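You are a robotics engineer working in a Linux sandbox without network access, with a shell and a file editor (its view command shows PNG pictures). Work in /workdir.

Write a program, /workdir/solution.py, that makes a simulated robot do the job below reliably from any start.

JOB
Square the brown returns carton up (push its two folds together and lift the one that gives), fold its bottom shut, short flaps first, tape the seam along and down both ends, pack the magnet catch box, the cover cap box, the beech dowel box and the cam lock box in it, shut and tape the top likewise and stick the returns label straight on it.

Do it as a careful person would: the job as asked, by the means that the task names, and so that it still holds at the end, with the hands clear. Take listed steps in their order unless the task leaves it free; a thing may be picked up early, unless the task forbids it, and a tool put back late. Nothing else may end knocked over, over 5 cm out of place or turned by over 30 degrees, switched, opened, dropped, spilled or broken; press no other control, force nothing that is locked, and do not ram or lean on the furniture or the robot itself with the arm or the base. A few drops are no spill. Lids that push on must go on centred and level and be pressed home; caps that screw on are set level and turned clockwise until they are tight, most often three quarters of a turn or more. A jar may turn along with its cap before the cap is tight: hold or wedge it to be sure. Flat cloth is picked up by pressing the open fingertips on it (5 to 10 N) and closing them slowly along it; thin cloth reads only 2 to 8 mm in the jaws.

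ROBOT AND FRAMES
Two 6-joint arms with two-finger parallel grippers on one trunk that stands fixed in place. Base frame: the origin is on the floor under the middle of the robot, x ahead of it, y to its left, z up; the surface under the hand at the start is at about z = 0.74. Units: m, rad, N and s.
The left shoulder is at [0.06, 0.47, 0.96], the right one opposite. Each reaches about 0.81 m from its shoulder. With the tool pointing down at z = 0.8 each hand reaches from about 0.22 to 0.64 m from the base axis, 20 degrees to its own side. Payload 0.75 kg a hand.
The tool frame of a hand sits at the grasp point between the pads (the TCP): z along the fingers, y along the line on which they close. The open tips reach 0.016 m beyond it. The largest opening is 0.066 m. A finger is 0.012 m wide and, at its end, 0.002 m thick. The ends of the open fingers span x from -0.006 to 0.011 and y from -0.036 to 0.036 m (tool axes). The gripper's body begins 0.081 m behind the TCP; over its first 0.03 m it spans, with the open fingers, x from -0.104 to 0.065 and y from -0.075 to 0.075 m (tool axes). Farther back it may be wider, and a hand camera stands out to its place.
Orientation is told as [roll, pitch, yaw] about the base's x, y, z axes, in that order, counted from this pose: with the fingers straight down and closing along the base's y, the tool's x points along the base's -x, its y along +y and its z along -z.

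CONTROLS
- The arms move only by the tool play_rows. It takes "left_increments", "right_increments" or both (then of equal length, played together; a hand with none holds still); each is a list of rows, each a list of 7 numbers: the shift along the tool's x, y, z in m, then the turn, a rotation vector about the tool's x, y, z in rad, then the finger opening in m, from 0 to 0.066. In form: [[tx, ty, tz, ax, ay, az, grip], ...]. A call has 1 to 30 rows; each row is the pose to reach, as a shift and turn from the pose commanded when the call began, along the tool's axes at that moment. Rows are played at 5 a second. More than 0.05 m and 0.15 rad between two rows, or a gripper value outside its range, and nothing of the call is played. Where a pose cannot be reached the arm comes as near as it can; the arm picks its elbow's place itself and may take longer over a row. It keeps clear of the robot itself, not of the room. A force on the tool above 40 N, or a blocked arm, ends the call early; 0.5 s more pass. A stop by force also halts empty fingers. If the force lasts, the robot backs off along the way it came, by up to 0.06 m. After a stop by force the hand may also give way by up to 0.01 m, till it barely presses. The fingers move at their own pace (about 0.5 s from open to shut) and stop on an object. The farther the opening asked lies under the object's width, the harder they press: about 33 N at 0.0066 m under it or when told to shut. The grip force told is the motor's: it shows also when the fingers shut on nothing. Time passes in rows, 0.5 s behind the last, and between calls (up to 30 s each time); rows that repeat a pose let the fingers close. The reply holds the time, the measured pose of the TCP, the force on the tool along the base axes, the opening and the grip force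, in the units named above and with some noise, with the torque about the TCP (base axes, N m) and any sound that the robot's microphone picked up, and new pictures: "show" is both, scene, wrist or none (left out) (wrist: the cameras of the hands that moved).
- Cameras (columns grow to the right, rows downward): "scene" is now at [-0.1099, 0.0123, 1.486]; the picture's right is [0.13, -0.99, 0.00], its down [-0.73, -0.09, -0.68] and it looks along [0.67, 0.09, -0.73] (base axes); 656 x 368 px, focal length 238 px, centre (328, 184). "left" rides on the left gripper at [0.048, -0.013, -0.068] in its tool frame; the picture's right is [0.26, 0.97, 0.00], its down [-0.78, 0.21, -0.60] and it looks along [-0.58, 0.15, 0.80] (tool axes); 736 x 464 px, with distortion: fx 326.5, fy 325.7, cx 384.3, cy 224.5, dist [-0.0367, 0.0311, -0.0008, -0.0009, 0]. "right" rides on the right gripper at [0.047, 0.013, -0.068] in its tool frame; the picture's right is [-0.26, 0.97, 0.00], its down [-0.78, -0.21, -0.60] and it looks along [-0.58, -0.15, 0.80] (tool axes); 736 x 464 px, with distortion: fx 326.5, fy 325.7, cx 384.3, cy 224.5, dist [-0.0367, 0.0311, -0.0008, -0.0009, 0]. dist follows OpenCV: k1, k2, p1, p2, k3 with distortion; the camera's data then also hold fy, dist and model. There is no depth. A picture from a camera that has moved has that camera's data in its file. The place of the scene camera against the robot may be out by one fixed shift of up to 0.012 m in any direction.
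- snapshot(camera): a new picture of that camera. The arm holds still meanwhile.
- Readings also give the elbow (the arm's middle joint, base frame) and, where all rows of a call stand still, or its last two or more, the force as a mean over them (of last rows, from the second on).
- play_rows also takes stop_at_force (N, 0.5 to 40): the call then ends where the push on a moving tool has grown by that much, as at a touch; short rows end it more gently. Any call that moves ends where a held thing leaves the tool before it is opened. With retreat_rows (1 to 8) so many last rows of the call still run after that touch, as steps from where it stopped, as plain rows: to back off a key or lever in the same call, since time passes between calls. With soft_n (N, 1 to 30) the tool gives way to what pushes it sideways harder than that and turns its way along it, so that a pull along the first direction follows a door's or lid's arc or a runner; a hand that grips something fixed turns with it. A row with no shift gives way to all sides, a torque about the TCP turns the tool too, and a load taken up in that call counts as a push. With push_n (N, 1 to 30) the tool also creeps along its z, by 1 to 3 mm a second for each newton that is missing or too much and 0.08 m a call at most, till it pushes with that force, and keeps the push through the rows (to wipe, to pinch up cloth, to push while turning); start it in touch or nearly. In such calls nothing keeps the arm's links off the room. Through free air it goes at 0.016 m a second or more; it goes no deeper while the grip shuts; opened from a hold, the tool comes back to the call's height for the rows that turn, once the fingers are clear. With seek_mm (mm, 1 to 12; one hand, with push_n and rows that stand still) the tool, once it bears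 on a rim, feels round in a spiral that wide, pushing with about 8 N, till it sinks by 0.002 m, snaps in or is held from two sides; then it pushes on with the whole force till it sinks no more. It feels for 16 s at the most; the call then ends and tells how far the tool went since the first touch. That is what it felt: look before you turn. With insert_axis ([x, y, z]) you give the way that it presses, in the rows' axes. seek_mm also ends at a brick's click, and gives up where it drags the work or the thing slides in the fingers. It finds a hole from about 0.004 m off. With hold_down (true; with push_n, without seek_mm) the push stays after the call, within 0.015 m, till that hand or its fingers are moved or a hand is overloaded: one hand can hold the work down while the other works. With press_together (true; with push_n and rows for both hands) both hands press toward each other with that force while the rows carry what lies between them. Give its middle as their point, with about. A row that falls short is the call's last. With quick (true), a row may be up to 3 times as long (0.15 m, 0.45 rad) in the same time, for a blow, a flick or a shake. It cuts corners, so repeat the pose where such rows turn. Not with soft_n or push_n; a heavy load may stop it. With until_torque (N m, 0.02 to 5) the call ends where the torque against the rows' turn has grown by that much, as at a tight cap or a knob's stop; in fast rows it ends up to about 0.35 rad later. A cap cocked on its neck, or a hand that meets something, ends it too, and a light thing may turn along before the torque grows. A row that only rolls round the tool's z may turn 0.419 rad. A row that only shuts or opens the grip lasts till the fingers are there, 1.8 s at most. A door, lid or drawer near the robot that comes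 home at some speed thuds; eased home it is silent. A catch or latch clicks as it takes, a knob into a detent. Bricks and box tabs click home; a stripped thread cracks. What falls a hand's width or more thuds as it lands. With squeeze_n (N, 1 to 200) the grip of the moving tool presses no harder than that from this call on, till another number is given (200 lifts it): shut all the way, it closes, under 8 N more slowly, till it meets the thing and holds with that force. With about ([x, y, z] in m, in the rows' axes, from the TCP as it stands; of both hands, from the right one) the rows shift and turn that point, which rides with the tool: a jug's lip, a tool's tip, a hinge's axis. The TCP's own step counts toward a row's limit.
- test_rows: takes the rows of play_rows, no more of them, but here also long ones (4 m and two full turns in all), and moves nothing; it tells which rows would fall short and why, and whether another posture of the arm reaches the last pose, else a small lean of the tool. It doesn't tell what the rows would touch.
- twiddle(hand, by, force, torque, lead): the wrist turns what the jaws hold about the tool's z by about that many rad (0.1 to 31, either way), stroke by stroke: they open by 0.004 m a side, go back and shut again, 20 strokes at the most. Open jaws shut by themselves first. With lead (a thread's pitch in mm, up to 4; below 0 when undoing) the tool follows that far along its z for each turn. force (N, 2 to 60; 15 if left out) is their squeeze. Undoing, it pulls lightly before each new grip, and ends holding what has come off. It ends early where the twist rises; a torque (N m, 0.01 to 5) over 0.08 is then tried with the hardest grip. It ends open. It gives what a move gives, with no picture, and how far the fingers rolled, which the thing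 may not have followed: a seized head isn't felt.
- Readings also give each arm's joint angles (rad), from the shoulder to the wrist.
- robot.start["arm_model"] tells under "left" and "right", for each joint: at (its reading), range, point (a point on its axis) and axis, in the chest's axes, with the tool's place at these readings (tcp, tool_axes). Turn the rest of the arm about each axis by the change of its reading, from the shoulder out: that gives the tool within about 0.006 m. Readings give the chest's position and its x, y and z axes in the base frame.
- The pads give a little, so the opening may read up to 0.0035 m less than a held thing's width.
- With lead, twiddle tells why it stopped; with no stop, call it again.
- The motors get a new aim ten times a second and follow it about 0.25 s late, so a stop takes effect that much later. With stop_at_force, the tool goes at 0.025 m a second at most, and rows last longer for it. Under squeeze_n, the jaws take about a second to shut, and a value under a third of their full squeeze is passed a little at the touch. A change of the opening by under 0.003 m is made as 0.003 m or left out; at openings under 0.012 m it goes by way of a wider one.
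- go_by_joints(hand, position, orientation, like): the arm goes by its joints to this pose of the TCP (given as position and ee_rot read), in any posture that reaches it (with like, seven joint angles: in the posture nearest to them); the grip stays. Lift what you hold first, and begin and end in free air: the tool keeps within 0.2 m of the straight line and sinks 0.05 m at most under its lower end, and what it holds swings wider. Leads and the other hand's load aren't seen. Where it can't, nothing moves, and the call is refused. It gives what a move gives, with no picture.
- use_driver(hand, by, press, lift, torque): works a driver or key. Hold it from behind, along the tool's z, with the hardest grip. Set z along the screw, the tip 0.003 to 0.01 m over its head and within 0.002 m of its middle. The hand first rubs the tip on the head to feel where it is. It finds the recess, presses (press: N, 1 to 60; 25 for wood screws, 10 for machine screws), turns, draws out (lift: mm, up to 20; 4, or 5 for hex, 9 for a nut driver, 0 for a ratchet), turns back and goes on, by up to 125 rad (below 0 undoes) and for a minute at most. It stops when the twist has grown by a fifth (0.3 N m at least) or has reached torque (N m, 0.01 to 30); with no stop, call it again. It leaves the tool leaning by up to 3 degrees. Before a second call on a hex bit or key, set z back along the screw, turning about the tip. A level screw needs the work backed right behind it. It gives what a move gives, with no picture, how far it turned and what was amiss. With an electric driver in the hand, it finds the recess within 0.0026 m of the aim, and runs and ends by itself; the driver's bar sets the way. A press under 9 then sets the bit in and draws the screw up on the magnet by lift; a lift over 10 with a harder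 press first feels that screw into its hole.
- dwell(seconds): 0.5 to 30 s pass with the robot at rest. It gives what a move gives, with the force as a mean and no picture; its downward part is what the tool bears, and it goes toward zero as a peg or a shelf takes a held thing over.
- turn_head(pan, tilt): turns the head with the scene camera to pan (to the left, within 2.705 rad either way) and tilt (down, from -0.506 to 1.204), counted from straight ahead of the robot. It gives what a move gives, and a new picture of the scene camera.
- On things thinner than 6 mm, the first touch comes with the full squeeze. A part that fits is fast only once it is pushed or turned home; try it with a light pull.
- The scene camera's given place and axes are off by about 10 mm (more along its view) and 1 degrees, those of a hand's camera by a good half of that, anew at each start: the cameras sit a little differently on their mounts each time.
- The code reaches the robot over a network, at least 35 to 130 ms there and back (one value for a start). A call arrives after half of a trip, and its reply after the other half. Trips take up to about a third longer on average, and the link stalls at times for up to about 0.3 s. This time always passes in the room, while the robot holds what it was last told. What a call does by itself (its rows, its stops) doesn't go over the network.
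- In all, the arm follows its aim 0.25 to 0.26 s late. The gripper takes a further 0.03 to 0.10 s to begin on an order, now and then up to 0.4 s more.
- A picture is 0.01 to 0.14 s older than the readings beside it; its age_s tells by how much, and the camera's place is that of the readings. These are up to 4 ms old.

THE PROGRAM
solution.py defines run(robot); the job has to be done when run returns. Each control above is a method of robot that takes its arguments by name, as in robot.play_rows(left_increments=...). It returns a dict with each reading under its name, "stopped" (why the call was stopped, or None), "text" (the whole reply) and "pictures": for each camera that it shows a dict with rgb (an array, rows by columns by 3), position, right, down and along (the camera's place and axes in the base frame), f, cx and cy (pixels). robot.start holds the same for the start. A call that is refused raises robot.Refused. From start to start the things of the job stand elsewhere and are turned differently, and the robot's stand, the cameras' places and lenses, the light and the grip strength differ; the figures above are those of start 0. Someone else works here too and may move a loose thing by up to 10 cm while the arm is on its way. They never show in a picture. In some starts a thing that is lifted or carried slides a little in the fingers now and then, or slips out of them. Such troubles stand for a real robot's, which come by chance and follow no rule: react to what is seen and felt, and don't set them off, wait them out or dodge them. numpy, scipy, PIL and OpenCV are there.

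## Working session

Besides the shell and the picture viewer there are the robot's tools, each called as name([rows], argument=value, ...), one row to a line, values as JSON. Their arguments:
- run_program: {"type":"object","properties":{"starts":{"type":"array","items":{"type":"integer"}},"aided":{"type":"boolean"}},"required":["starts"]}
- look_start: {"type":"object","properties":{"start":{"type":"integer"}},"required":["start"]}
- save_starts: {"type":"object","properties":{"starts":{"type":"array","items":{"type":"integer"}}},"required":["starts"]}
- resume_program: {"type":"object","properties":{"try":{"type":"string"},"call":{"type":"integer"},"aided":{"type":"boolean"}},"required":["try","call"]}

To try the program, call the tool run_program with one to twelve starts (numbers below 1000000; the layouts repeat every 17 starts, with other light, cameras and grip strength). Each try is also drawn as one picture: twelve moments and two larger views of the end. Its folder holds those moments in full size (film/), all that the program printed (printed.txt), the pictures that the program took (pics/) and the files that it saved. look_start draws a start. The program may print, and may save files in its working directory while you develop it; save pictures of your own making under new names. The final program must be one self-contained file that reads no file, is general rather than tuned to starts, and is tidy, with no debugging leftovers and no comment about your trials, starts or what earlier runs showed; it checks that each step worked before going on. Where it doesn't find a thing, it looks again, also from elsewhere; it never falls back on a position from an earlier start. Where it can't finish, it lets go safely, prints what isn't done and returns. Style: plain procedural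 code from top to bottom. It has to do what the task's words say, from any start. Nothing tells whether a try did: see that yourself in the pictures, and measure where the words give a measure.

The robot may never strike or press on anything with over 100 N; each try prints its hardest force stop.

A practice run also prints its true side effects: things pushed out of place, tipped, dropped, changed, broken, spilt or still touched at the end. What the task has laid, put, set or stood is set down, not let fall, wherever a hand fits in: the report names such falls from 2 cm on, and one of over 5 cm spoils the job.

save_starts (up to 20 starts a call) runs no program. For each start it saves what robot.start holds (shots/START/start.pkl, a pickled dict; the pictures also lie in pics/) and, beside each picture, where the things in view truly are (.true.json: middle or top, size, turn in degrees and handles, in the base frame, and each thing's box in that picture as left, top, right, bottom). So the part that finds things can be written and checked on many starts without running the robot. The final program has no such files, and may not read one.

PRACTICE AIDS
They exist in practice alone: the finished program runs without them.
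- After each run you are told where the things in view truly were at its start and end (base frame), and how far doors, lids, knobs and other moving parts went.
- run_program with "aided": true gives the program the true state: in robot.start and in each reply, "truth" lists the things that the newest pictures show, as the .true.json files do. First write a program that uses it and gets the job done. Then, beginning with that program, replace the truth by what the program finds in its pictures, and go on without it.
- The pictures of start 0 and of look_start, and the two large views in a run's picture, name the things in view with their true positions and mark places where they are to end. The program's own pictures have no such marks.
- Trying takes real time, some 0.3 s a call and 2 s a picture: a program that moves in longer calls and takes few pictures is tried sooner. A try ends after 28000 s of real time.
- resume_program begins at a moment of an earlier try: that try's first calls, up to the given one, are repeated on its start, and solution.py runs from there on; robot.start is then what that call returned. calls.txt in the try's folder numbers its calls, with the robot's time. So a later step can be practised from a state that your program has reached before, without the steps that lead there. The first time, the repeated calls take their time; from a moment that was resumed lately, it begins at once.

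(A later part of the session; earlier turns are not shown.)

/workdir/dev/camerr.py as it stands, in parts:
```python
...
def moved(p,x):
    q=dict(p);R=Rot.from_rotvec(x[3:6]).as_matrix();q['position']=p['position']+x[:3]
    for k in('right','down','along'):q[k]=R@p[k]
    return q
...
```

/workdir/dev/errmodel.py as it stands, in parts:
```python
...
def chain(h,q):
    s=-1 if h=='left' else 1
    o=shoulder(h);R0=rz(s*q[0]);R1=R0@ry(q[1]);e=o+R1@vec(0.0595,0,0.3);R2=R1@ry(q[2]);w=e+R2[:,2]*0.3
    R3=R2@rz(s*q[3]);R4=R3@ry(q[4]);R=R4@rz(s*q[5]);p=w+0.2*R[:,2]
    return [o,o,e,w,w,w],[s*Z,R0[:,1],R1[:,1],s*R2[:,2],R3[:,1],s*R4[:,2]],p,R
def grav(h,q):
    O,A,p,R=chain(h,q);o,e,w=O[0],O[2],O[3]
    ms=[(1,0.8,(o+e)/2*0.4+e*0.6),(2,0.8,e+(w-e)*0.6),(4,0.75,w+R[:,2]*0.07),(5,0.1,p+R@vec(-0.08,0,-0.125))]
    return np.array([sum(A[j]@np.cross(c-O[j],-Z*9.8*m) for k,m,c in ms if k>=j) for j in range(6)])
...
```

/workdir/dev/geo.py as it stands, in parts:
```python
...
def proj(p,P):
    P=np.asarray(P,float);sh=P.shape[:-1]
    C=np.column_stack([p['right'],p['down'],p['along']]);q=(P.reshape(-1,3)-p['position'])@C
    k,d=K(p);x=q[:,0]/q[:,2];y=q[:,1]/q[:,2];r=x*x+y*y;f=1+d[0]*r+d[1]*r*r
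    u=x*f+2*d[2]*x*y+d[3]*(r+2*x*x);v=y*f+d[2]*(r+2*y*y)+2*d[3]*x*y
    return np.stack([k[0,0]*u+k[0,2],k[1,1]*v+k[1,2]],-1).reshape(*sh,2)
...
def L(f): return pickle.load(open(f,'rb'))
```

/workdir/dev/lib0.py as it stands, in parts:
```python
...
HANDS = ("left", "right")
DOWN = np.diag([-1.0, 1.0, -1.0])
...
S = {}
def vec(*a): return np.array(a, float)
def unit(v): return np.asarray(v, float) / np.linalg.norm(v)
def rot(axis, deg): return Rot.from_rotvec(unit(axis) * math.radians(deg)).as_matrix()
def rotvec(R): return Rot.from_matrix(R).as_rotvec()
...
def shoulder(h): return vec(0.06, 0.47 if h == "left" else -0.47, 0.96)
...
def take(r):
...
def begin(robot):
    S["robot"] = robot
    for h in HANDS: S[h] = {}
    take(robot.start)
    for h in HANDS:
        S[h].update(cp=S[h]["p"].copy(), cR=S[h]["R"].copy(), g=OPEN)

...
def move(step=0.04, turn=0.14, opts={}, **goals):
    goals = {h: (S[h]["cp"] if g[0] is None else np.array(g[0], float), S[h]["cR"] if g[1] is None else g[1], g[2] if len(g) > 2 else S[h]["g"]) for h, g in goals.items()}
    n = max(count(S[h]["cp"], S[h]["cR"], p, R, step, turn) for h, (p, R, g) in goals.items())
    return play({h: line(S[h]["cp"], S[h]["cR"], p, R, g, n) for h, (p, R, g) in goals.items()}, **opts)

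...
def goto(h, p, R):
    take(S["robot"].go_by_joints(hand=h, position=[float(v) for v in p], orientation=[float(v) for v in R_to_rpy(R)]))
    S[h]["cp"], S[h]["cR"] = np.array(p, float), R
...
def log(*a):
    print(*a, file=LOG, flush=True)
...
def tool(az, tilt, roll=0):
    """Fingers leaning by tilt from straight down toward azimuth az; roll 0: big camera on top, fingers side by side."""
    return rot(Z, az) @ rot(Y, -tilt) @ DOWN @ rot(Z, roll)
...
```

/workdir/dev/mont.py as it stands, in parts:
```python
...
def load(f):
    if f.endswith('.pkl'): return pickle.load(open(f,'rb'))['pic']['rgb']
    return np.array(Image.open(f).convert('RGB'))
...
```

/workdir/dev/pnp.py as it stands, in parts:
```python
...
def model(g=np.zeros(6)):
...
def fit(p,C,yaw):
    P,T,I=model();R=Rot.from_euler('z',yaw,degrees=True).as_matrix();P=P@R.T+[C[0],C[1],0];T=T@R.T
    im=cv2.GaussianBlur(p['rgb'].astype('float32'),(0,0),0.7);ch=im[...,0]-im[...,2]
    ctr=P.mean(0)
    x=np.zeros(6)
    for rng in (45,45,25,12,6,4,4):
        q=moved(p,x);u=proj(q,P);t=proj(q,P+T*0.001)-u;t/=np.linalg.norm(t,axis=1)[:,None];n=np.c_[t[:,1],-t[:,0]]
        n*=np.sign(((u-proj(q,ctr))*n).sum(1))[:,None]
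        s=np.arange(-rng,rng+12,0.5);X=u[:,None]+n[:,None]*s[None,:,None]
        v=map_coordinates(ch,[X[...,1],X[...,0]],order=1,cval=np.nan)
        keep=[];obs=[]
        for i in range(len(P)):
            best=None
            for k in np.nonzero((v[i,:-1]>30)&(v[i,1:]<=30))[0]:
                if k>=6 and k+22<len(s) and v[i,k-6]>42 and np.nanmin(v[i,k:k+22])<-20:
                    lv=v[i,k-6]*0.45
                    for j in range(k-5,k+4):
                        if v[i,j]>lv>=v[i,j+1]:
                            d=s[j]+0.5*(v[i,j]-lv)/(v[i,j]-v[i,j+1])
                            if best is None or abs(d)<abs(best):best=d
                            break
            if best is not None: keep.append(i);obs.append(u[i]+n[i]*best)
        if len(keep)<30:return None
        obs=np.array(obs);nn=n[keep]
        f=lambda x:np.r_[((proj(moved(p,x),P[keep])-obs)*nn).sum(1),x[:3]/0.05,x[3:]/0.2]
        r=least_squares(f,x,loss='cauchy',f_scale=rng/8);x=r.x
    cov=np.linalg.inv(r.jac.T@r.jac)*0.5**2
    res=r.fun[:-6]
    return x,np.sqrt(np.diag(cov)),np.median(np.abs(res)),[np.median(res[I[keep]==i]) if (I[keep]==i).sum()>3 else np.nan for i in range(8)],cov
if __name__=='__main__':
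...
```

View /workdir/dev/v.png

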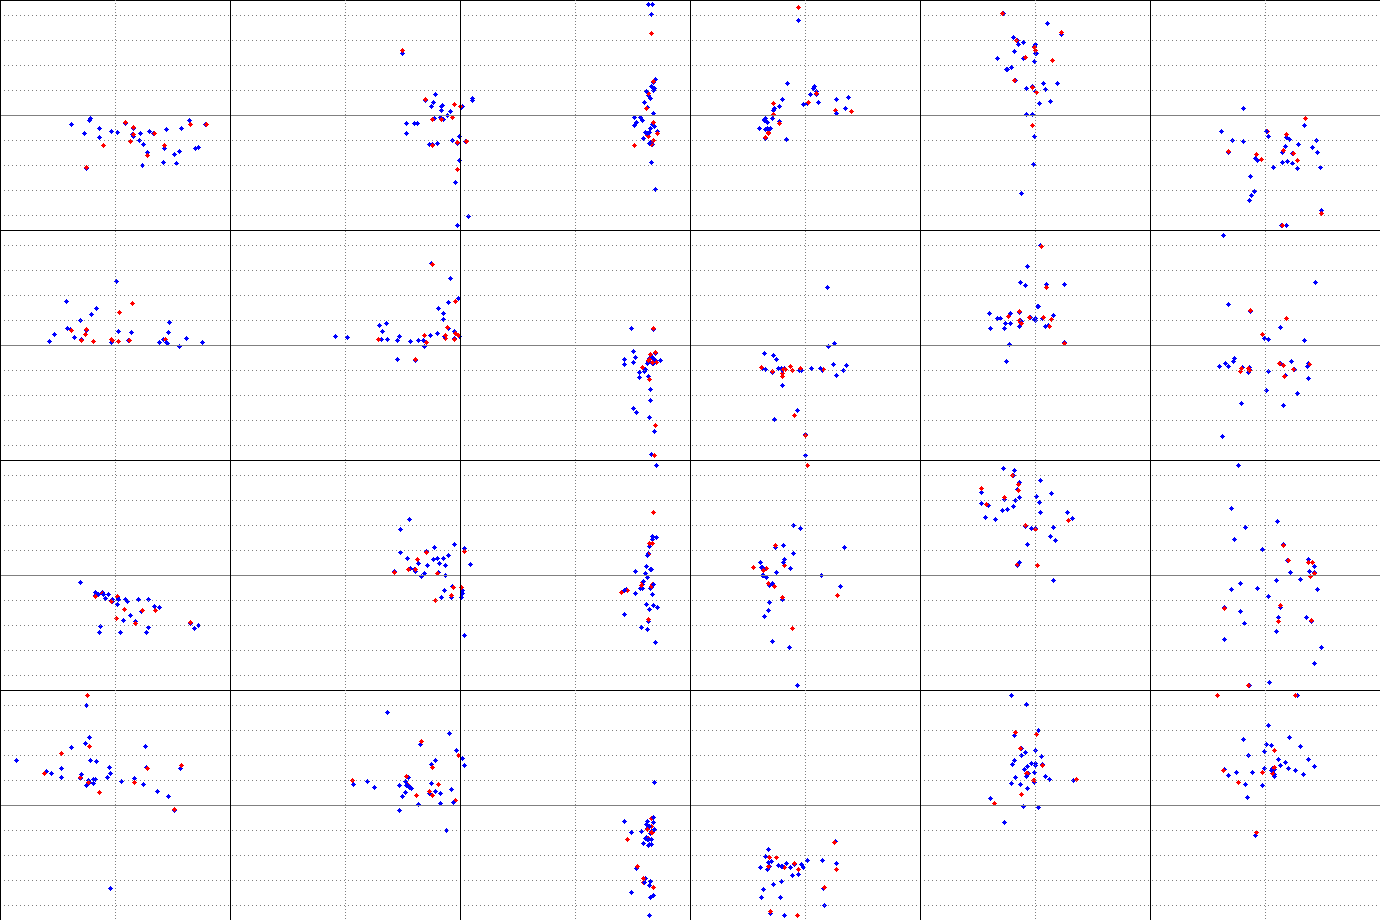

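```bash
cd /workdir; python3 - <<'EOF'
s=open('dev/pnp.py').read()
s=s.replace("for i in range(8)],cov","for i in range(8)],cov,(np.array(keep),obs,nn)")
open('dev/pnp.py','w').write(s)
EOF
python3 dev/pnp.py >/dev/null 2>&1
cat > dev/err2.py <<'EOF'
import sys;sys.path.insert(0,'dev')
from errmodel import *
from pnp import model,moved,proj
P0,T0,I0=model()
out_n=np.c_[T0[:,1],-T0[:,0],0*T0[:,0]]; out_n*=np.sign(((P0-P0.mean(0))*out_n).sum(1))[:,None]
for st,C,yaw in (('3',(0.41,0.005),0),('0',(0.3905,-0.040),2.2)):
    D=pickle.load(open(f'dev/pnp_{st}.pkl','rb'));Rz=rot(Z,yaw)
    T=[]
    for k,(d,r) in D.items():
        h='left' if k[1]=='l' else 'right'
        s=d['state'][h];O,A,p,R=chain(h,s['q']);cp=d['pic']['position']
        J=np.array([np.r_[np.cross(a,cp-o),a] for o,a in zip(O,A)]).T
        Jm=np.block([[R,np.zeros((3,3))],[np.zeros((3,3)),R]])
        T.append((h,d['pic'],J,Jm,grav(h,s['q']),r[5],k,s['q']))
    for mode in (0,1,2):
        def res(x,per=False):
            g=x[:16];P=P0+out_n*g[I0][:,None]+Z*g[8+I0][:,None];P=P@Rz.T+[C[0],C[1],0]
            out=[]
            for h,pic,J,Jm,gr,(keep,obs,nn),k,q in T:
                y=x[16:38] if h=='left' else x[38:60]
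                dq=y[:6]+(mode>0)*np.r_[0,y[12:17]*gr[1:]]+(mode>1)*np.r_[0,y[17:22]*np.tanh(gr[1:]/np.array([.1,.1,.05,.05,.02]))]
                out.append(((proj(moved(pic,J@dq+Jm@y[6:12]),P[keep])-obs)*nn).sum(1))
            if per: return out
            return np.r_[np.concatenate(out),x[:16]/0.001,x[16:]/0.02]
        r=least_squares(res,np.zeros(60),loss='cauchy',f_scale=0.7,x_scale=0.01);x=r.x
        print(st,mode,'med',np.median(np.abs(r.fun)).round(3),'geom',(x[:16]*1000).round(1))
        for y in (x[16:38],x[38:60]):
            print('   off',np.degrees(y[:6]).round(2),'mount',(y[6:9]*1000).round(1),np.degrees(y[9:12]).round(2),'compl',np.degrees(y[12:17]).round(2),'play',np.degrees(y[17:22]).round(2))
    print(np.array([np.median(np.abs(e)) for e in res(x,True)]).round(1))
EOF
time python3 dev/err2.py
```

```text
3 0 med 0.219 geom [ 0.5 -2.2  3.9 -0.2 -0.3 -0.5 -2.  -2.4  0.3  1.  -4.1 -1.1  0.7  0.3
 -0.3  1.2]
   off [-0.02 -0.16 -0.07 -0.57  1.74 -0.42] mount [-0.5  3.6  3.2] [-0.11  0.76  1.02] compl [ 0. -0.  0. -0. -0.] play [-0.  0. -0. -0.  0.]
   off [ 0.48  0.11 -0.47 -1.06  0.93  0.1 ] mount [-8.3 -2.6  9.7] [-0.01  0.21 -0.99] compl [0. 0. 0. 0. 0.] play [0. 0. 0. 0. 0.]
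3 1 med 0.203 geom [ 0.5 -2.2  3.9 -0.1 -1.3 -1.3 -1.1 -1.6  0.5  1.3 -4.  -1.1  0.9  0.4
 -0.   1.5]
   off [ 0.01 -0.14 -0.03 -0.56  1.77 -1.48] mount [-1.1  2.9  4. ] [-0.1   0.76 -0.03] compl [-0.01 -0.03  0.07  0.04  1.01] play [ 0.  0. -0.  0.  0.]
   off [ 0.4  -0.06 -0.35 -1.05  0.91 -0.14] mount [-8.2 -2.5  9.2] [ 0.    0.22 -0.81] compl [ 0.02 -0.   -0.04 -0.02  0.58] play [0. 0. 0. 0. 0.]
3 2 med 0.199 geom [ 0.6 -2.3  3.9 -0.2 -1.5 -1.5 -1.1 -1.5  0.6  1.4 -3.9 -1.   1.   0.5
  0.1  1.7]
   off [ 0.02 -0.08 -0.01 -0.55  1.77 -1.43] mount [-1.2  2.9  4.2] [-0.11  0.77  0.01] compl [-0.01 -0.03 -0.01  0.08  0.48] play [-0.08 -0.01  0.03 -0.01  0.02]
   off [ 0.4  -0.09 -0.17 -1.05  0.92 -0.09] mount [-8.2 -2.6  9.2] [ 0.    0.21 -0.86] compl [ 0.02 -0.   -0.03  0.1  -1.3 ] play [-0.   -0.17  0.   -0.03  0.09]
[0.3 0.1 0.2 0.2 0.2 0.2 0.5 0.3 0.2 0.3 0.2 0.2 0.2 0.1 0.2 0.2 0.1 0.2
 0.2 0.7 0.4 0.3 0.2 0.2 0.2 0.3 0.2 0.2 0.5 0.3 0.2 0.2 0.2 0.3 0.1 0.1
 0.1 0.2 0.3 0.3 0.3 0.2 0.2 0.2 0.2 0.4 0.1 0.3 0.3 0.2 0.1 0.2 0.3 0.4
 0.2 0.2 0.2 0.2 0.3 0.2 0.2 0.3 0.2 0.2 0.3 0.2 0.1 0.1 0.1 0.1 0.2 0.1
 0.2 0.1 0.2 0.1 0.2 0.2 0.1 0.1 0.2 0.3 0.2 0.3 0.2 0.2 0.3 0.2 0.2 0.1
 0.1 0.2 0.8 0.3 0.2 0.2]
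0 0 med 0.225 geom [ 4.4 -4.8  8.  -1.9  0.5  0.3  0.5  0.2  0.9  1.  -3.3 -2.7 -0.3 -0.1
 -0.6  0. ]
   off [-0.38 -0.11  0.01 -0.25  2.57  0.18] mount [-0.4 -2.7  5. ] [-0.5   0.02  0.38] compl [ 0. -0. -0. -0. -0.] play [-0.  0. -0.  0. -0.]
   off [ 1.01  0.11 -0.2  -2.28  1.11  9.93] mount [ 2.1 -7.7  9.2] [-0.64 -0.01 -8.27] compl [0. 0. 0. 0. 0.] play [0. 0. 0. 0. 0.]
0 1 med 0.215 geom [ 4.4 -4.9  7.8 -2.  -0.2 -0.4  0.6  0.3 -0.3 -0.3 -4.5 -4.  -1.5 -1.3
 -1.6 -1. ]
   off [-0.34  0.19 -0.19 -0.27  2.57  0.38] mount [-0.7 -2.4  5.2] [-0.48  0.03  0.57] compl [-0.01  0.01 -0.11 -0.05  0.97] play [ 0.  0.  0. -0. -0.]
   off [ 0.97  0.07 -0.12 -2.26  1.09  7.11] mount [ 0.9 -5.3 10.2] [-0.61  0.03 -5.46] compl [ 0.   -0.    0.26  0.23  1.17] play [0. 0. 0. 0. 0.]
0 2 med 0.205 geom [ 4.4 -4.9  7.8 -2.  -0.2 -0.4  0.6  0.4 -0.4 -0.4 -4.5 -4.  -1.6 -1.3
 -1.6 -1. ]
   off [-0.34  0.11 -0.11 -0.29  2.55  0.13] mount [-0.8 -2.6  5. ] [-0.48  0.05  0.31] compl [-0.01  0.01  0.   -0.07  1.34] play [ 0.11 -0.11 -0.07 -0.   -0.03]
   off [ 0.97  0.05 -0.07 -2.26  1.09  6.92] mount [ 0.9 -5.2 10.1] [-0.61  0.04 -5.27] compl [ 0.   -0.    0.34  0.24  0.26] play [ 0.05 -0.07 -0.03  0.    0.04]
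[0.3 0.1 0.1 0.1 0.2 0.5 0.2 0.1 0.2 0.2 0.1 0.2 0.8 0.2 1.2 1.  0.3 0.2
 0.3 0.3 0.3 0.3 0.1 0.3 0.2 0.2 0.1 0.3 0.8 0.4 0.2 0.1 0.7 0.2 0.1 0.1
 0.1 0.1 0.2 0.2 0.2 0.2 0.2 0.3 0.2 0.2 0.2 0.1 0.3 0.3 0.3 0.3 0.1 0.3
 0.3 0.1 0.1 0.2 0.2 0.4 0.1 0.3 0.2 0.2 0.3 0.2 0.2 0.2 0.2 0.2 0.1 0.1
 0.3 0.1 0.2 0.3 0.2 0.1 0.2 0.2 0.2 0.2 0.2 0.2 0.2 0.1 0.2 0.2 0.4 0.4
 0.2 0.2 0.2 0.2 0.2 0.2]
real	0m46.364s
user	1m5.545s
sys	0m0.175s
```

```bash
cd /workdir; cat > dev/err3.py <<'EOF'
import sys;sys.path.insert(0,'dev')
from errmodel import *
from pnp import model,moved,proj
P0,T0,I0=model()
out_n=np.c_[T0[:,1],-T0[:,0],0*T0[:,0]]; out_n*=np.sign(((P0-P0.mean(0))*out_n).sum(1))[:,None]
T=[]
for si,(st,C,yaw) in enumerate((('3',(0.41,0.005),0),('0',(0.3903,-0.040),2.25))):
    D=pickle.load(open(f'dev/pnp_{st}.pkl','rb'));Rz=rot(Z,yaw)
    for k,(d,r) in D.items():
        h='left' if k[1]=='l' else 'right'
        s=d['state'][h];O,A,p,R=chain(h,s['q']);cp=d['pic']['position']
        J=[np.r_[np.cross(a,cp-o),a] for o,a in zip(O,A)]
        J+=[np.r_[R[:,i],0,0,0] for i in range(3)]+[np.r_[0,0,0,R[:,i]] for i in range(3)]
        gr=grav(h,s['q'])
        J+=[J[i]*gr[i] for i in range(1,5)]
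        J+=[np.r_[e,0,0,0] for e in np.eye(3)]+[np.r_[np.cross(e,cp-O[0]),e] for e in (X,Y)]
        J+=[np.r_[unit(O[2]-O[0]),0,0,0],np.r_[unit(O[3]-O[2]),0,0,0]]
        T.append((si*2+HANDS.index(h),d['pic'],np.array(J).T,r[5],Rz,vec(*C,0)))
N=23
from scipy.sparse import lil_matrix
for name,use in (('base',range(12)),('compl',range(16)),('shift',list(range(12))+[16,17,18]),('links',list(range(12))+[21,22]),('all',range(23))):
    m=np.zeros(N);m[list(use)]=1
    sd=np.r_[[0.03]*6,[0.005]*3,[0.008]*3,[0.005]*4,[0.005]*3,[0.01]*2,[0.003]*2]
    def res(x):
        g=x[:16];P=P0+out_n*g[I0][:,None]+Z*g[8+I0][:,None]
        out=[]
        for a,pic,J,(keep,obs,nn),Rz,C in T:
            out.append(((proj(moved(pic,J@(m*x[16+a*N:16+a*N+N])),P[keep]@Rz.T+C)-obs)*nn).sum(1))
        return np.r_[np.concatenate(out),x[:16]/0.001,x[16:]/np.tile(sd,4)*1.0]
    x=np.zeros(16+4*N)
    for it in range(8):
        r=res(x)
        if it in(0,3):
            Jc=np.array([(res(x+np.eye(len(x))[i]*1e-5)-r)/1e-5 for i in range(len(x))]).T
        w=1/(1+(r/(0.7 if it>1 else 20))**2);w[-len(x):]=8
        x=x-np.linalg.solve(Jc.T@(Jc*w[:,None]),Jc.T@(w*r))
    r=res(x)[:-len(x)]
    print(name,'med',np.median(np.abs(r)).round(3),'cost',np.log1p((r/0.7)**2).sum().round(0),'geom',(x[:16]*1000).round(1).tolist())
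    for a in range(4):
        y=x[16+a*N:16+a*N+N]
        print('   off',np.degrees(y[:6]).round(2),'mount',(y[6:9]*1000).round(1),np.degrees(y[9:12]).round(2),'c',np.degrees(y[12:16]).round(2),'sh',(y[16:19]*1000).round(1),np.degrees(y[19:21]).round(2),(y[21:]*1000).round(1))
EOF
time python3 dev/err3.py
```

```text
base med 0.257 cost 8205.0 geom [1.6, -2.7, 4.9, -0.4, -0.4, -0.6, -0.0, -0.5, 0.9, 1.7, -3.0, -1.1, 0.4, 0.1, -0.2, 1.0]
   off [ 0.07 -0.18 -0.08 -0.57  1.75 -1.28] mount [0.1 2.7 2.4] [-0.06  0.73  0.07] c [0. 0. 0. 0.] sh [0. 0. 0.] [0. 0.] [0. 0.]
   off [ 0.48  0.21 -0.47 -1.08  1.01 -0.8 ] mount [-7.1 -1.2  7.7] [ 0.02  0.15 -0.05] c [0. 0. 0. 0.] sh [0. 0. 0.] [0. 0.] [0. 0.]
   off [-0.54 -0.26  0.03 -0.27  2.53 -0.25] mount [-2.  -2.6  7.1] [-0.57  0.09  0.06] c [0. 0. 0. 0.] sh [0. 0. 0.] [0. 0.] [0. 0.]
   off [ 0.82  0.03 -0.32 -2.32  1.13  1.32] mount [-0.8 -0.9 11. ] [-0.52  0.01  0.15] c [0. 0. 0. 0.] sh [0. 0. 0.] [0. 0.] [0. 0.]
compl med 0.229 cost 7296.0 geom [1.0, -2.0, 4.2, 0.4, -0.4, -0.6, -0.1, -0.6, 0.6, 1.3, -3.3, -1.4, 0.4, 0.0, -0.4, 1.0]
   off [ 0.02 -0.01 -0.08 -0.56  1.79 -1.33] mount [0.1 2.7 2.7] [-0.09  0.72  0.07] c [-0.01 -0.03  0.04 -0.  ] sh [0. 0. 0.] [0. 0.] [0. 0.]
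   off [ 0.39 -0.01 -0.32 -1.05  0.94 -0.89] mount [-7.4 -1.7  8.1] [ 0.02  0.18 -0.07] c [ 0.02 -0.02 -0.    0.01] sh [0. 0. 0.] [0. 0.] [0. 0.]
   off [-0.57  0.09 -0.2  -0.31  2.55 -0.27] mount [-1.9 -2.7  6.6] [-0.58  0.08  0.07] c [-0.02  0.01 -0.18 -0.1 ] sh [0. 0. 0.] [0. 0.] [0. 0.]
   off [ 0.77  0.41 -0.3  -2.31  1.2   1.32] mount [-1.  -0.8 11.1] [-0.49  0.02  0.12] c [-0.03 -0.06 -0.07  0.01] sh [0. 0. 0.] [0. 0.] [0. 0.]
shift med 0.209 cost 6491.0 geom [-0.5, -0.6, 2.5, 2.1, -0.5, -0.5, -0.5, -0.6, 0.8, 1.5, -3.0, -1.3, 0.6, 0.3, 0.1, 0.9]
   off [ 0.43 -0.18 -0.07 -0.54  1.75 -1.09] mount [0.2 2.8 2.6] [0.08 0.67 0.04] c [0. 0. 0. 0.] sh [5.9 2.2 0. ] [0. 0.] [0. 0.]
   off [ 0.27  0.21 -0.51 -1.07  0.93 -0.9 ] mount [-7.9 -1.7  8.9] [ 0.05  0.21 -0.08] c [0. 0. 0. 0.] sh [-0.   0.2  1. ] [0. 0.] [0. 0.]
   off [-0.32 -0.05  0.02 -0.26  2.58 -0.18] mount [-1.  -2.5  5.6] [-0.47  0.01  0.04] c [0. 0. 0. 0.] sh [ 5.5 -0.3  0.9] [0. 0.] [0. 0.]
   off [ 0.67  0.11 -0.21 -2.3   1.13  1.32] mount [-0.4 -0.8  9.9] [-0.47  0.02  0.08] c [0. 0. 0. 0.] sh [2.5 2.4 0.1] [0. 0.] [0. 0.]
links med 0.225 cost 7174.0 geom [0.7, -1.3, 3.9, 1.1, -0.6, -0.8, 0.4, -0.0, 0.2, 1.2, -3.6, -1.5, 0.4, -0.1, -0.5, 0.8]
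   off [ 0.01 -0.17 -0.06 -0.57  1.77 -1.34] mount [0.3 2.6 2.7] [-0.1   0.72  0.08] c [0. 0. 0. 0.] sh [0. 0. 0.] [0. 0.] [0.7 0.8]
   off [ 0.34  0.23 -0.53 -1.07  0.93 -0.9 ] mount [-7.2 -1.5  7.8] [ 0.05  0.2  -0.08] c [0. 0. 0. 0.] sh [0. 0. 0.] [0. 0.] [-0.3 -0.6]
   off [-0.61 -0.21  0.05 -0.28  2.56 -0.34] mount [-1.8 -2.6  7.2] [-0.6   0.08  0.06] c [0. 0. 0. 0.] sh [0. 0. 0.] [0. 0.] [1.3 0.8]
   off [ 0.71 -0.02 -0.2  -2.31  1.17  1.28] mount [-0.8 -0.8 11.2] [-0.46  0.03  0.1 ] c [0. 0. 0. 0.] sh [0. 0. 0.] [0. 0.] [1.  1.6]
all med 0.187 cost 5821.0 geom [-0.4, -0.5, 2.5, 2.1, -0.5, -0.4, -0.6, -0.7, 0.9, 1.2, -2.9, -1.5, 0.5, 0.4, 0.3, 0.9]
   off [ 0.34 -0.3   0.   -0.55  1.78 -1.18] mount [-0.2  2.9  3.7] [0.03 0.68 0.05] c [-0.   -0.02 -0.02 -0.03] sh [5.1 3.1 2. ] [0.11 0.34] [1.1 0.6]
   off [ 0.29  0.2  -0.44 -1.06  0.94 -0.89] mount [-8.  -1.7  9.5] [ 0.03  0.21 -0.08] c [ 0.01 -0.01  0.    0.02] sh [-0.6 -0.8  1.1] [ 0.09 -0.04] [0.7 1. ]
   off [-0.21  0.02 -0.07 -0.26  2.57 -0.05] mount [-0.3 -2.8  3.5] [-0.4   0.01  0.03] c [ 0.    0.02 -0.07 -0.01] sh [ 7.4 -2.2 -0.6] [-0.   -0.13] [-0.9 -1.3]
   off [ 0.66 -0.06 -0.04 -2.26  1.19  1.31] mount [ 0.1 -0.7  9.1] [-0.47 -0.01  0.09] c [ 0.   -0.04  0.05 -0.01] sh [3.5 3.9 0.2] [-0.19  0.09] [-0.6 -0.6]
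real	0m11.137s
user	0m12.827s
sys	0m0.116s
```

```bash
cd /workdir
cat > dev/e6.py <<'EOF'
REC=[]
def rec(tag):
    s=S['right'];r=S['r']
    REC.append((tag,r['clock'],s['cp'].copy(),s['cR'].copy(),s['q'].copy(),s['f'].copy(),np.array(r['right_torque']),s['p'].copy(),s['R'].copy()))
def run(robot):
    begin(robot)
    move(left=(vec(0.25,0.45,1.05),DOWN))
    for P,R in ((vec(0.42,-0.12,0.9),tool(70,40)),(vec(0.4,-0.05,1.0),tool(90,85,90)),(vec(0.35,-0.4,0.95),tool(0,0))):
        goto('right',P,R); rec('go')
        for d in (Z,-Z,-Z,Z,X,-X,-X,X,Y,-Y,-Y,Y):
            move(right=(S['right']['cp']+d*0.02,None),step=0.01); rec('m%s'%d.astype(int))
            take(robot.dwell(seconds=2)); rec('dw')
        for k in range(8):
            move(right=(S['right']['cp']+Z*0.002,None)); rec('up2')
        for k in range(8):
            move(right=(S['right']['cp']-Z*0.002,None)); rec('dn2')
    pickle.dump(REC,open('rec.pkl','wb'))
EOF
cat dev/lib0.py dev/e6.py > solution.py
```

```text
(no output)
```

run_program(starts=[0], aided=true)

```text
start 0: the program ran to its end; ended at 180 s after 124 calls; force stops 0; side effects: none; picture: runs/009_start0/film.png
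truly, at the start (base frame, m): brown returns carton middle [0.39, -0.04, 0.742], turned -88.0 degrees; magnet catch box middle [0.322, 0.259, 0.767], turned -33.0 degrees; brown returns carton inside top [0.346, -0.042, 0.818], turned -88.0 degrees; cover cap box middle [0.409, 0.203, 0.767], turned -33.0 degrees; beech dowel box middle [0.374, 0.34, 0.767], turned -33.0 degrees; cam lock box middle [0.461, 0.284, 0.767], turned -33.0 degrees; returns label middle [0.514, -0.385, 0.815], turned -90.0 degrees; brown returns carton front bottom flap middle [0.301, -0.044, 0.742], turned to 0.0 degrees (shut 90.0, open 0.0); brown returns carton left bottom flap middle [0.304, -0.013, 0.748], turned to 0.0 degrees (shut 90.0, open 0.0); brown returns carton back bottom flap middle [0.307, -0.193, 0.751], turned to 0.0 degrees (shut 90.0, open 0.0); brown returns carton left wall middle [0.389, -0.01, 0.748], turned to 2.0 degrees (shut 90.0, open 0.0); brown returns carton back wall middle [0.396, -0.19, 0.751], turned to 178.0 degrees (shut 90.0, open 0.0); brown returns carton front top flap middle [0.479, -0.037, 0.742], turned to 0.0 degrees (shut 90.0, open 0.0); brown returns carton left top flap middle [0.474, -0.007, 0.748], turned to 0.0 degrees (shut 90.0, open 0.0); brown returns carton back top flap middle [0.484, -0.187, 0.751], turned to 0.0 degrees (shut 90.0, open 0.0); returns board middle [0.392, 0.272, 0.744], turned -33.0 degrees
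truly, at the end (base frame, m): brown returns carton middle [0.39, -0.04, 0.742], turned -88.0 degrees; magnet catch box middle [0.322, 0.259, 0.767], turned -33.0 degrees; brown returns carton inside top [0.346, -0.042, 0.818], turned -88.0 degrees; cover cap box middle [0.409, 0.203, 0.767], turned -33.0 degrees; beech dowel box middle [0.374, 0.34, 0.767], turned -33.0 degrees; cam lock box middle [0.461, 0.284, 0.767], turned -33.0 degrees; returns label middle [0.514, -0.385, 0.815], turned -90.0 degrees; red tape gun middle [0.419, -0.545, 0.769], turned -8.0 degrees; label feeder middle [0.54, -0.385, 0.777], turned -90.0 degrees; brown returns carton right bottom flap middle [0.312, -0.223, 0.744], turned to -0.0 degrees (shut 90.0, open 0.0); brown returns carton right wall middle [0.397, -0.22, 0.744], turned to 2.0 degrees (shut 90.0, open 0.0); brown returns carton back bottom flap middle [0.307, -0.193, 0.751], turned to 0.0 degrees (shut 90.0, open 0.0); brown returns carton back wall middle [0.396, -0.19, 0.751], turned to 178.0 degrees (shut 90.0, open 0.0); brown returns carton back top flap middle [0.484, -0.187, 0.751], turned to 0.0 degrees (shut 90.0, open 0.0); returns board middle [0.392, 0.272, 0.744], turned -33.0 degrees; brown returns carton front bottom flap middle [0.301, -0.044, 0.742], turned to 0.0 degrees (shut 90.0, open 0.0)
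truly, parts that move: brown returns carton front bottom flap turns from 90 (shut) to 0 (open) degrees: 0 at the start, 0 to 0 on the way, 0 at the end; brown returns carton left bottom flap turns from 90 (shut) to 0 (open) degrees: 0 at the start, 0 to 0 on the way, 0 at the end; brown returns carton back bottom flap turns from 90 (shut) to 0 (open) degrees: 0 at the start, 0 to 0 on the way, 0 at the end; brown returns carton left wall turns from 90 (shut) to 0 (open) degrees: 2 at the start, 2 to 2 on the way, 2 at the end; brown returns carton back wall turns from 90 (shut) to 0 (open) degrees: 178 at the start, 178 to 178 on the way, 178 at the end; brown returns carton front top flap turns from 90 (shut) to 0 (open) degrees: 0 at the start, 0 to 0 on the way, 0 at the end; brown returns carton left top flap turns from 90 (shut) to 0 (open) degrees: 0 at the start, 0 to 0 on the way, 0 at the end; brown returns carton back top flap turns from 90 (shut) to 0 (open) degrees: 0 at the start, 0 to 0 on the way, 0 at the end
```

```bash
cd /workdir; cat > dev/ctl.py <<'EOF'
import sys,glob;sys.path.insert(0,'dev')
from errmodel import *
np.set_printoptions(linewidth=200,suppress=True)
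REC=pickle.load(open(sorted(glob.glob('runs/*/rec.pkl'))[-1],'rb'))
E=[];T=[]
for i,(tag,t,cp,cR,q,f,m,p,R) in enumerate(REC):
    O,A,_,_=chain('right',q);J=np.array([np.r_[np.cross(a,p-o),a] for o,a in zip(O,A)]).T
    e=np.linalg.solve(J,np.r_[cp-p,rotvec(cR@R.T)]);tau=-J.T@np.r_[f,m];E.append(e);T.append(tau)
    if i<41 and (i<14 or i>24): print(tag.ljust(12),((p-cp)*1000).round(1),'e',(e*1000).round(0),'tau',tau.round(2))
E=np.array(E);T=np.array(T)
for j in range(6):
    c=np.polyfit(E[:,j],T[:,j],1);print(j,c.round(2),'corr',np.corrcoef(E[:,j],T[:,j])[0,1].round(2),'e range',(np.percentile(E[:,j],[5,95])*1000).round(0),'tau',np.percentile(T[:,j],[5,95]).round(2))
EOF
python3 dev/ctl.py
```

```text
go           [ -3.2  -0.4 -19.6] e [ -1. -44.   7.   4. -11.  -2.] tau [ 0.36 -0.63  2.1  -0.22  0.99  0.05]
m[0 0 1]     [ -5.5  -3.3 -24.5] e [  0. -43. -11.  -7.  -1.  10.] tau [-0.66 -2.49 -1.86  0.22 -0.24  0.  ]
dw           [ -4.9  -3.  -23. ] e [  0. -41.  -9.  -4.  -2.   7.] tau [ 0.04 -2.21 -1.38  0.22  0.04 -0.01]
m[ 0  0 -1]  [-1.1  0.4 -1.1] e [-0. -3.  3.  6. -9. -4.] tau [-0.05  1.41  1.65 -0.16  0.22  0.09]
dw           [-1.5 -0.1 -2.1] e [ 1. -4.  0. -1. -8.  3.] tau [-0.01  1.59  1.56 -0.24  0.16  0.02]
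m[ 0  0 -1]  [-1.3  0.2 -1.1] e [ 0. -2.  1.  1. -8.  1.] tau [ 0.21  1.5   1.2  -0.16  0.05  0.01]
dw           [-1.6 -0.1 -2.2] e [ 1. -4.  1.  1. -9.  2.] tau [-0.14  1.17  1.19 -0.23  0.   -0.02]
m[0 0 1]     [ -5.6  -5.  -24.1] e [  2. -41. -13.  -3.   1.   7.] tau [-0.31 -2.62 -2.01  0.27 -0.17 -0.03]
dw           [ -4.8  -4.2 -22.7] e [  1. -40. -10.  -1.   3.   5.] tau [-0.14 -2.45 -1.59  0.22 -0.04 -0.02]
m[1 0 0]     [-4.8 -2.4 -6.9] e [ -2.  -2. -17.  -1.   4.   6.] tau [-0.88 -0.46 -2.48  0.24 -1.06 -0.04]
dw           [-3.9 -2.  -6.5] e [ -1.  -4. -14.  -3.   3.   7.] tau [-0.37 -0.22 -2.25  0.29 -0.91 -0.02]
m[-1  0  0]  [ -1.4  -2.6 -19.6] e [  4. -42.   5.   5.  -8.  -1.] tau [ 0.4  -0.47  2.41 -0.31  1.07  0.01]
dw           [ -1.8  -2.9 -19.4] e [  4. -40.   3.   4.  -7.   0.] tau [ 0.32 -0.24  1.76 -0.21  0.76  0.02]
m[-1  0  0]  [ -1.7  -3.3 -18.4] e [  6. -39.   2.   4.  -9.   1.] tau [ 0.88 -0.92  2.02 -0.17  1.1   0.01]
up2          [ -3.9  -3.8 -10.6] e [  2. -12. -13.  -1.  -2.   7.] tau [-0.26 -0.49 -2.14  0.22 -0.86 -0.06]
up2          [ -3.5  -4.3 -12.7] e [  3. -16. -14.  -1.   2.   6.] tau [-0.11 -1.3  -2.36  0.34 -0.59 -0.  ]
up2          [ -3.5  -4.5 -14.6] e [  2. -20. -15.  -3.   5.   8.] tau [ 0.12 -1.72 -2.77  0.41 -0.59 -0.03]
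up2          [ -2.7  -3.4 -14.9] e [  1. -24.  -9.   5.   4.  -2.] tau [ 0.02 -1.27 -2.    0.32 -0.41  0.  ]
up2          [ -3.   -3.5 -16.8] e [  2. -28. -10.  -2.   3.   6.] tau [ 0.18 -1.9  -2.3   0.34 -0.36 -0.06]
up2          [ -3.7  -4.1 -18.9] e [  2. -31. -12.  -3.   3.   7.] tau [ 0.25 -2.38 -2.44  0.4  -0.3  -0.03]
up2          [ -4.1  -4.3 -21. ] e [  1. -34. -13.  -1.   5.   4.] tau [-0.04 -2.24 -1.81  0.27 -0.13 -0.03]
up2          [ -4.3  -4.2 -22.5] e [  1. -37. -12.   0.   5.   4.] tau [ 0.31 -2.36 -2.16  0.37 -0.16 -0.04]
dn2          [ -4.2  -3.9 -20.1] e [  1. -34.  -9.   3.  -2.  -1.] tau [-0.17 -1.32 -0.95  0.18 -0.14  0.03]
dn2          [ -4.   -3.1 -17.5] e [  0. -30.  -7.   7.  -4.  -6.] tau [ 0.12 -1.21 -0.79  0.22 -0.18  0.06]
dn2          [ -3.7  -2.6 -14.7] e [  1. -25.  -5.   6.  -6.  -5.] tau [ 0.21 -0.64 -0.13  0.07 -0.04  0.02]
dn2          [ -2.7  -1.8 -12. ] e [  1. -22.  -3.   2.  -6.   1.] tau [ 0.43  0.19  0.87 -0.07  0.28  0.01]
dn2          [-1.9 -1.4 -9.5] e [  1. -18.  -1.   4.  -5.  -2.] tau [ 0.52  0.4   1.02 -0.04  0.32  0.04]
dn2          [-1.5 -1.1 -7. ] e [  1. -13.  -1.   3.  -5.   0.] tau [ 0.11  1.03  1.65 -0.21  0.36  0.03]
dn2          [-1.  -0.7 -4.7] e [ 1. -9.  1.  3. -6. -0.] tau [ 0.19  0.92  0.82 -0.08  0.03  0.03]
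dn2          [-0.7 -0.2 -3.1] e [ 1. -7.  3.  3. -7.  1.] tau [-0.14  1.32  1.53 -0.22  0.13  0.05]
0 [52.32 -0.01] corr 0.23 e range [-4.  4.] tau [-0.93  0.69]
1 [61.21  0.75] corr 0.77 e range [-43.  -1.] tau [-2.44  1.32]
2 [202.55   0.99] corr 0.91 e range [-16.   4.] tau [-2.48  2.27]
3 [2.79 0.07] corr 0.03 e range [-3. 10.] tau [-0.4   0.63]
4 [-10.13   0.12] corr -0.07 e range [-8.  8.] tau [-1.09  1.36]
5 [-1.26  0.  ] corr -0.18 e range [-9.  7.] tau [-0.05  0.06]
```

```bash
cd /workdir; cat >> dev/ctl.py <<'EOF'
print()
for b in range(3):
    sl=slice(b*41,b*41+41);q=REC[b*41][4]
    print('q',q.round(2),'grav',grav('right',q).round(2))
    for j in range(6):
        e=E[sl,j];t=T[sl,j];c=np.polyfit(e,t,1)
        print('  ',j,'e',(np.percentile(e,[3,97])*1000).round(0),'tau',np.percentile(t,[5,95]).round(2),'Kp',c[0].round(0),'zero',(-c[1]/c[0]*1000).round(1),'corr',np.corrcoef(e,t)[0,1].round(2))
for st in '30':
    D=pickle.load(open(f'dev/pnp_{st}.pkl','rb'))
    for h in HANDS:
        A_=[]
        for k,(d,r) in D.items():
            if k[1]!=h[0]: continue
            s=d['state'][h];O,A,p,R=chain(h,s['q']);J=np.array([np.r_[np.cross(a,p-o),a] for o,a in zip(O,A)]).T
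            e=np.linalg.solve(J,np.r_[s['cp']-s['p'],rotvec(s['cR']@s['R'].T)]);g=grav(h,s['q']);A_.append(np.r_[e*1000,g[1:3]])
        A_=np.array(A_);A_=A_[np.argsort(A_[:,6])]
        print(st,h,'g1',A_[::3,6].round(1).tolist());print('   e1',A_[::3,1].round(0).tolist());print('   pct',np.percentile(A_[:,:6],[10,90],axis=0).round(0).tolist())
EOF
python3 dev/ctl.py | sed -n '/^$/,$p'
```

```text
q [ 0.63  0.35  1.88  0.85  0.51 -1.27] grav [ 0.    6.98  3.43 -0.2   0.11  0.  ]
   0 e [-3.  5.] tau [-0.68  0.58] Kp 47.0 zero 0.5 corr 0.24
   1 e [-43.  -2.] tau [-2.45  1.41] Kp 52.0 zero -10.9 corr 0.68
   2 e [-16.   5.] tau [-2.73  2.1 ] Kp 244.0 zero -4.5 corr 0.97
   3 e [-4.  6.] tau [-0.24  0.37] Kp -40.0 zero 2.7 corr -0.54
   4 e [-9.  5.] tau [-1.06  1.09] Kp -24.0 zero -4.4 corr -0.17
   5 e [-5.  9.] tau [-0.04  0.05] Kp -6.0 zero 3.3 corr -0.69
q [ 0.58  0.42  1.87  1.88  1.07 -0.76] grav [ 0.    7.3   3.33 -0.34 -0.4   0.08]
   0 e [-4.  4.] tau [-1.58  1.66] Kp 77.0 zero 0.7 corr 0.21
   1 e [-44.  -2.] tau [-2.49  1.33] Kp 88.0 zero -16.5 corr 0.99
   2 e [-14.   6.] tau [-1.86  1.04] Kp 132.0 zero -2.2 corr 0.88
   3 e [ 3. 11.] tau [-0.48  0.7 ] Kp -48.0 zero 11.4 corr -0.28
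   4 e [-2. 10.] tau [-1.08  1.4 ] Kp 11.0 zero -10.2 corr 0.06
   5 e [-10.   1.] tau [-0.05  0.06] Kp 0.0 zero -80.7 corr 0.01
q [ 0.24 -0.1   2.09  0.    1.17  0.23] grav [ 0.    4.31  3.63  0.02  0.06 -0.  ]
   0 e [-6.  4.] tau [-0.28  0.27] Kp 46.0 zero -0.4 corr 0.61
   1 e [-30.   2.] tau [-1.38  0.87] Kp 28.0 zero -4.6 corr 0.41
   2 e [-17.   3.] tau [-2.74  2.4 ] Kp 224.0 zero -7.0 corr 0.95
   3 e [-1.  2.] tau [-0.24  0.15] Kp 45.0 zero 1.6 corr 0.34
   4 e [-5.  8.] tau [-1.18  1.37] Kp -60.0 zero 5.9 corr -0.33
   5 e [-6.  3.] tau [-0.03  0.03] Kp 4.0 zero 0.3 corr 0.46
3 left g1 [4.6, 5.0, 5.6, 6.4, 7.0, 7.1, 7.4, 7.7, 7.9, 8.4, 8.6, 8.8, 9.0, 9.1, 9.4, 9.9]
   e1 [-29.0, -30.0, -5.0, -6.0, 2.0, -40.0, -7.0, -5.0, -46.0, -9.0, -44.0, -8.0, -6.0, -9.0, -53.0, -10.0]
   pct [[-3.0, -43.0, -17.0, -9.0, -5.0, -7.0], [3.0, -5.0, 5.0, 9.0, 8.0, 6.0]]
3 right g1 [-0.8, 2.8, 3.0, 4.2, 5.2, 5.9, 6.3, 6.5, 7.0, 7.8, 8.0, 8.0, 8.3, 8.7, 8.9, 9.1]
   e1 [-9.0, -24.0, -21.0, -31.0, -1.0, -2.0, -19.0, -6.0, -4.0, -2.0, -28.0, -6.0, -18.0, -3.0, 17.0, 5.0]
   pct [[-3.0, -37.0, -16.0, -9.0, -9.0, -3.0], [4.0, 0.0, 3.0, 9.0, 9.0, 7.0]]
0 left g1 [4.0, 4.5, 5.1, 5.6, 5.9, 6.5, 7.1, 7.4, 7.5, 7.8, 8.1, 8.5, 8.7, 9.4, 9.6, 9.6]
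   e1 [-28.0, -32.0, -37.0, -40.0, -37.0, -4.0, -43.0, -41.0, -45.0, -4.0, -2.0, -48.0, -19.0, -2.0, -8.0, -12.0]
   pct [[-3.0, -46.0, -15.0, -7.0, -6.0, -8.0], [3.0, -3.0, 4.0, 12.0, 6.0, 8.0]]
0 right g1 [0.6, 2.3, 3.4, 4.6, 4.9, 5.0, 5.1, 5.8, 6.1, 6.9, 7.0, 7.3, 7.7, 8.4, 8.7, 9.1]
   e1 [9.0, -22.0, -26.0, -31.0, -33.0, -32.0, 1.0, -33.0, -6.0, -7.0, -40.0, -4.0, -5.0, -48.0, -3.0, -49.0]
   pct [[-3.0, -42.0, -16.0, -5.0, -6.0, -6.0], [4.0, -1.0, 4.0, 9.0, 7.0, 6.0]]
```

```bash
cd /workdir
python3 - <<'EOF'
import sys;sys.path.insert(0,'dev')
from geo import *
import json
for s in range(17):
    d=L(f'shots/{s}/start.pkl');t={}
    for c in ['scene','left','right']:
        for x in json.load(open(f'shots/{s}/pics/000_{c}.true.json'))['things']: t[x['name']]=x
    P=np.array(t['brown returns carton left wall']['centre']);B=np.array(t['brown returns carton back wall']['centre'])
    line=f'{s:2d}'
    for c in ['scene','right','left']:
        p=d['pictures'][c];im=p['rgb'].astype(float)
        ch=np.log(im[...,0]+12)-np.log(im[...,2]+12)
        def at(Q):
            u=proj(p,Q).round().astype(int)
            if not(3<u[0]<im.shape[1]-3 and 3<u[1]<im.shape[0]-3): return '      -       '
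            v=np.median(im[u[1]-2:u[1]+3,u[0]-2:u[0]+3].reshape(-1,3),0);return '%3d %3d %3d'%tuple(v)+' %+.2f'%(np.log(v[0]+12)-np.log(v[2]+12))
        blue=np.median(im[ch<-0.2],0)
        line+=f' | {c[0]} '+(at((P+B)/2-[0.08,0,0]) if c!='left' else '')+' tab %3d %3d %3d %+.2f'%(*blue,np.log(blue[0]+12)-np.log(blue[2]+12))
        if c=='scene': line+=' plat '+at(np.array([0.1,0,0.81]))
    print(line, d['pictures']['scene']['f'],d['pictures']['right']['f'])
EOF
```

```text
 0 | s 170 128  84 +0.64 tab  87 103 120 -0.29 plat  62  56  54 +0.11 | r 208 155 100 +0.68 tab 115 133 151 -0.25 | l  tab 109 123 139 -0.22 238.1 326.5
 1 | s 181 132  83 +0.71 tab  85 101 112 -0.25 plat  57  51  47 +0.16 | r 197 143  88 +0.74 tab  99 116 129 -0.24 | l  tab 109 131 148 -0.28 231.2 326.5
 2 | s 206 166 111 +0.57 tab 109 136 158 -0.34 plat  86  83  79 +0.07 | r 235 179 113 +0.68 tab 136 156 174 -0.23 | l  tab 115 144 170 -0.36 284.1 326.5
 3 | s 144 113  82 +0.51 tab  68  87 112 -0.44 plat  47  46  50 -0.05 | r 188 146 107 +0.52 tab  93 117 150 -0.43 | l  tab  82 109 141 -0.49 252.3 326.5
 4 | s 163 130  89 +0.55 tab  73  95 116 -0.41 plat  47  48  48 -0.02 | r 184 150 105 +0.52 tab  93 121 147 -0.41 | l  tab  92 124 153 -0.46 268.1 326.5
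 5 | s 148 117  89 +0.46 tab  82 103 128 -0.40 plat  58  57  58 +0.00 | r 255 255 255 +0.00 tab 184 220 253 -0.30 | l  tab 112 136 161 -0.33 267.2 326.5
 6 | s 170 135  96 +0.52 tab  85 108 137 -0.43 plat  58  58  60 -0.03 | r 154 123  87 +0.52 tab  79 102 128 -0.43 | l  tab  82 108 136 -0.45 258.1 326.5
 7 | s 170 132  86 +0.62 tab  78  97 113 -0.33 plat  53  51  48 +0.08 | r 216 174 113 +0.60 tab 109 134 151 -0.30 | l  tab  89 112 130 -0.34 244.3 326.5
 8 | s 140 115  83 +0.47 tab  73  97 123 -0.46 plat  56  59  62 -0.08 | r       -        tab 106 139 176 -0.47 | l  tab  78  99 125 -0.42 259.4 326.5
 9 | s 159 123  80 +0.62 tab  77  97 114 -0.35 plat  57  55  53 +0.06 | r 168 127  83 +0.64 tab  88 108 125 -0.31 | l  tab 113 137 157 -0.30 246.9 326.5
10 | s 167 131  84 +0.62 tab  77  96 110 -0.32 plat  57  56  53 +0.06 | r 175 139  93 +0.58 tab  88 111 129 -0.34 | l  tab  86 107 126 -0.34 246.6 326.5
11 | s 186 137  87 +0.69 tab  97 115 130 -0.26 plat  74  67  61 +0.16 | r 177 131  84 +0.68 tab  88 106 121 -0.29 | l  tab  96 114 129 -0.27 239.0 326.5
12 | s 189 135  85 +0.73 tab  92 108 122 -0.25 plat  64  57  53 +0.16 | r 203 150  96 +0.69 tab 105 124 141 -0.27 | l  tab  87 101 114 -0.24 264.9 326.5
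13 | s 195 146 100 +0.61 tab  94 112 135 -0.33 plat  76  71  71 +0.06 | r 219 183 135 +0.45 tab 130 161 197 -0.39 | l  tab 115 132 156 -0.28 261.0 326.5
14 | s 195 155 105 +0.57 tab  97 122 146 -0.37 plat  81  79  78 +0.03 | r 191 149 100 +0.59 tab  92 115 136 -0.35 | l  tab 126 154 182 -0.34 256.4 326.5
15 | s 189 149 105 +0.54 tab  92 115 142 -0.39 plat  66  65  67 -0.01 | r 240 204 147 +0.46 tab 131 164 203 -0.41 | l  tab 125 157 196 -0.42 235.3 326.5
16 | s 145 113  76 +0.58 tab  71  90 111 -0.39 plat  54  53  53 +0.02 | r 181 139  96 +0.58 tab  87 108 130 -0.36 | l  tab  90 114 140 -0.40 278.5 326.5
```

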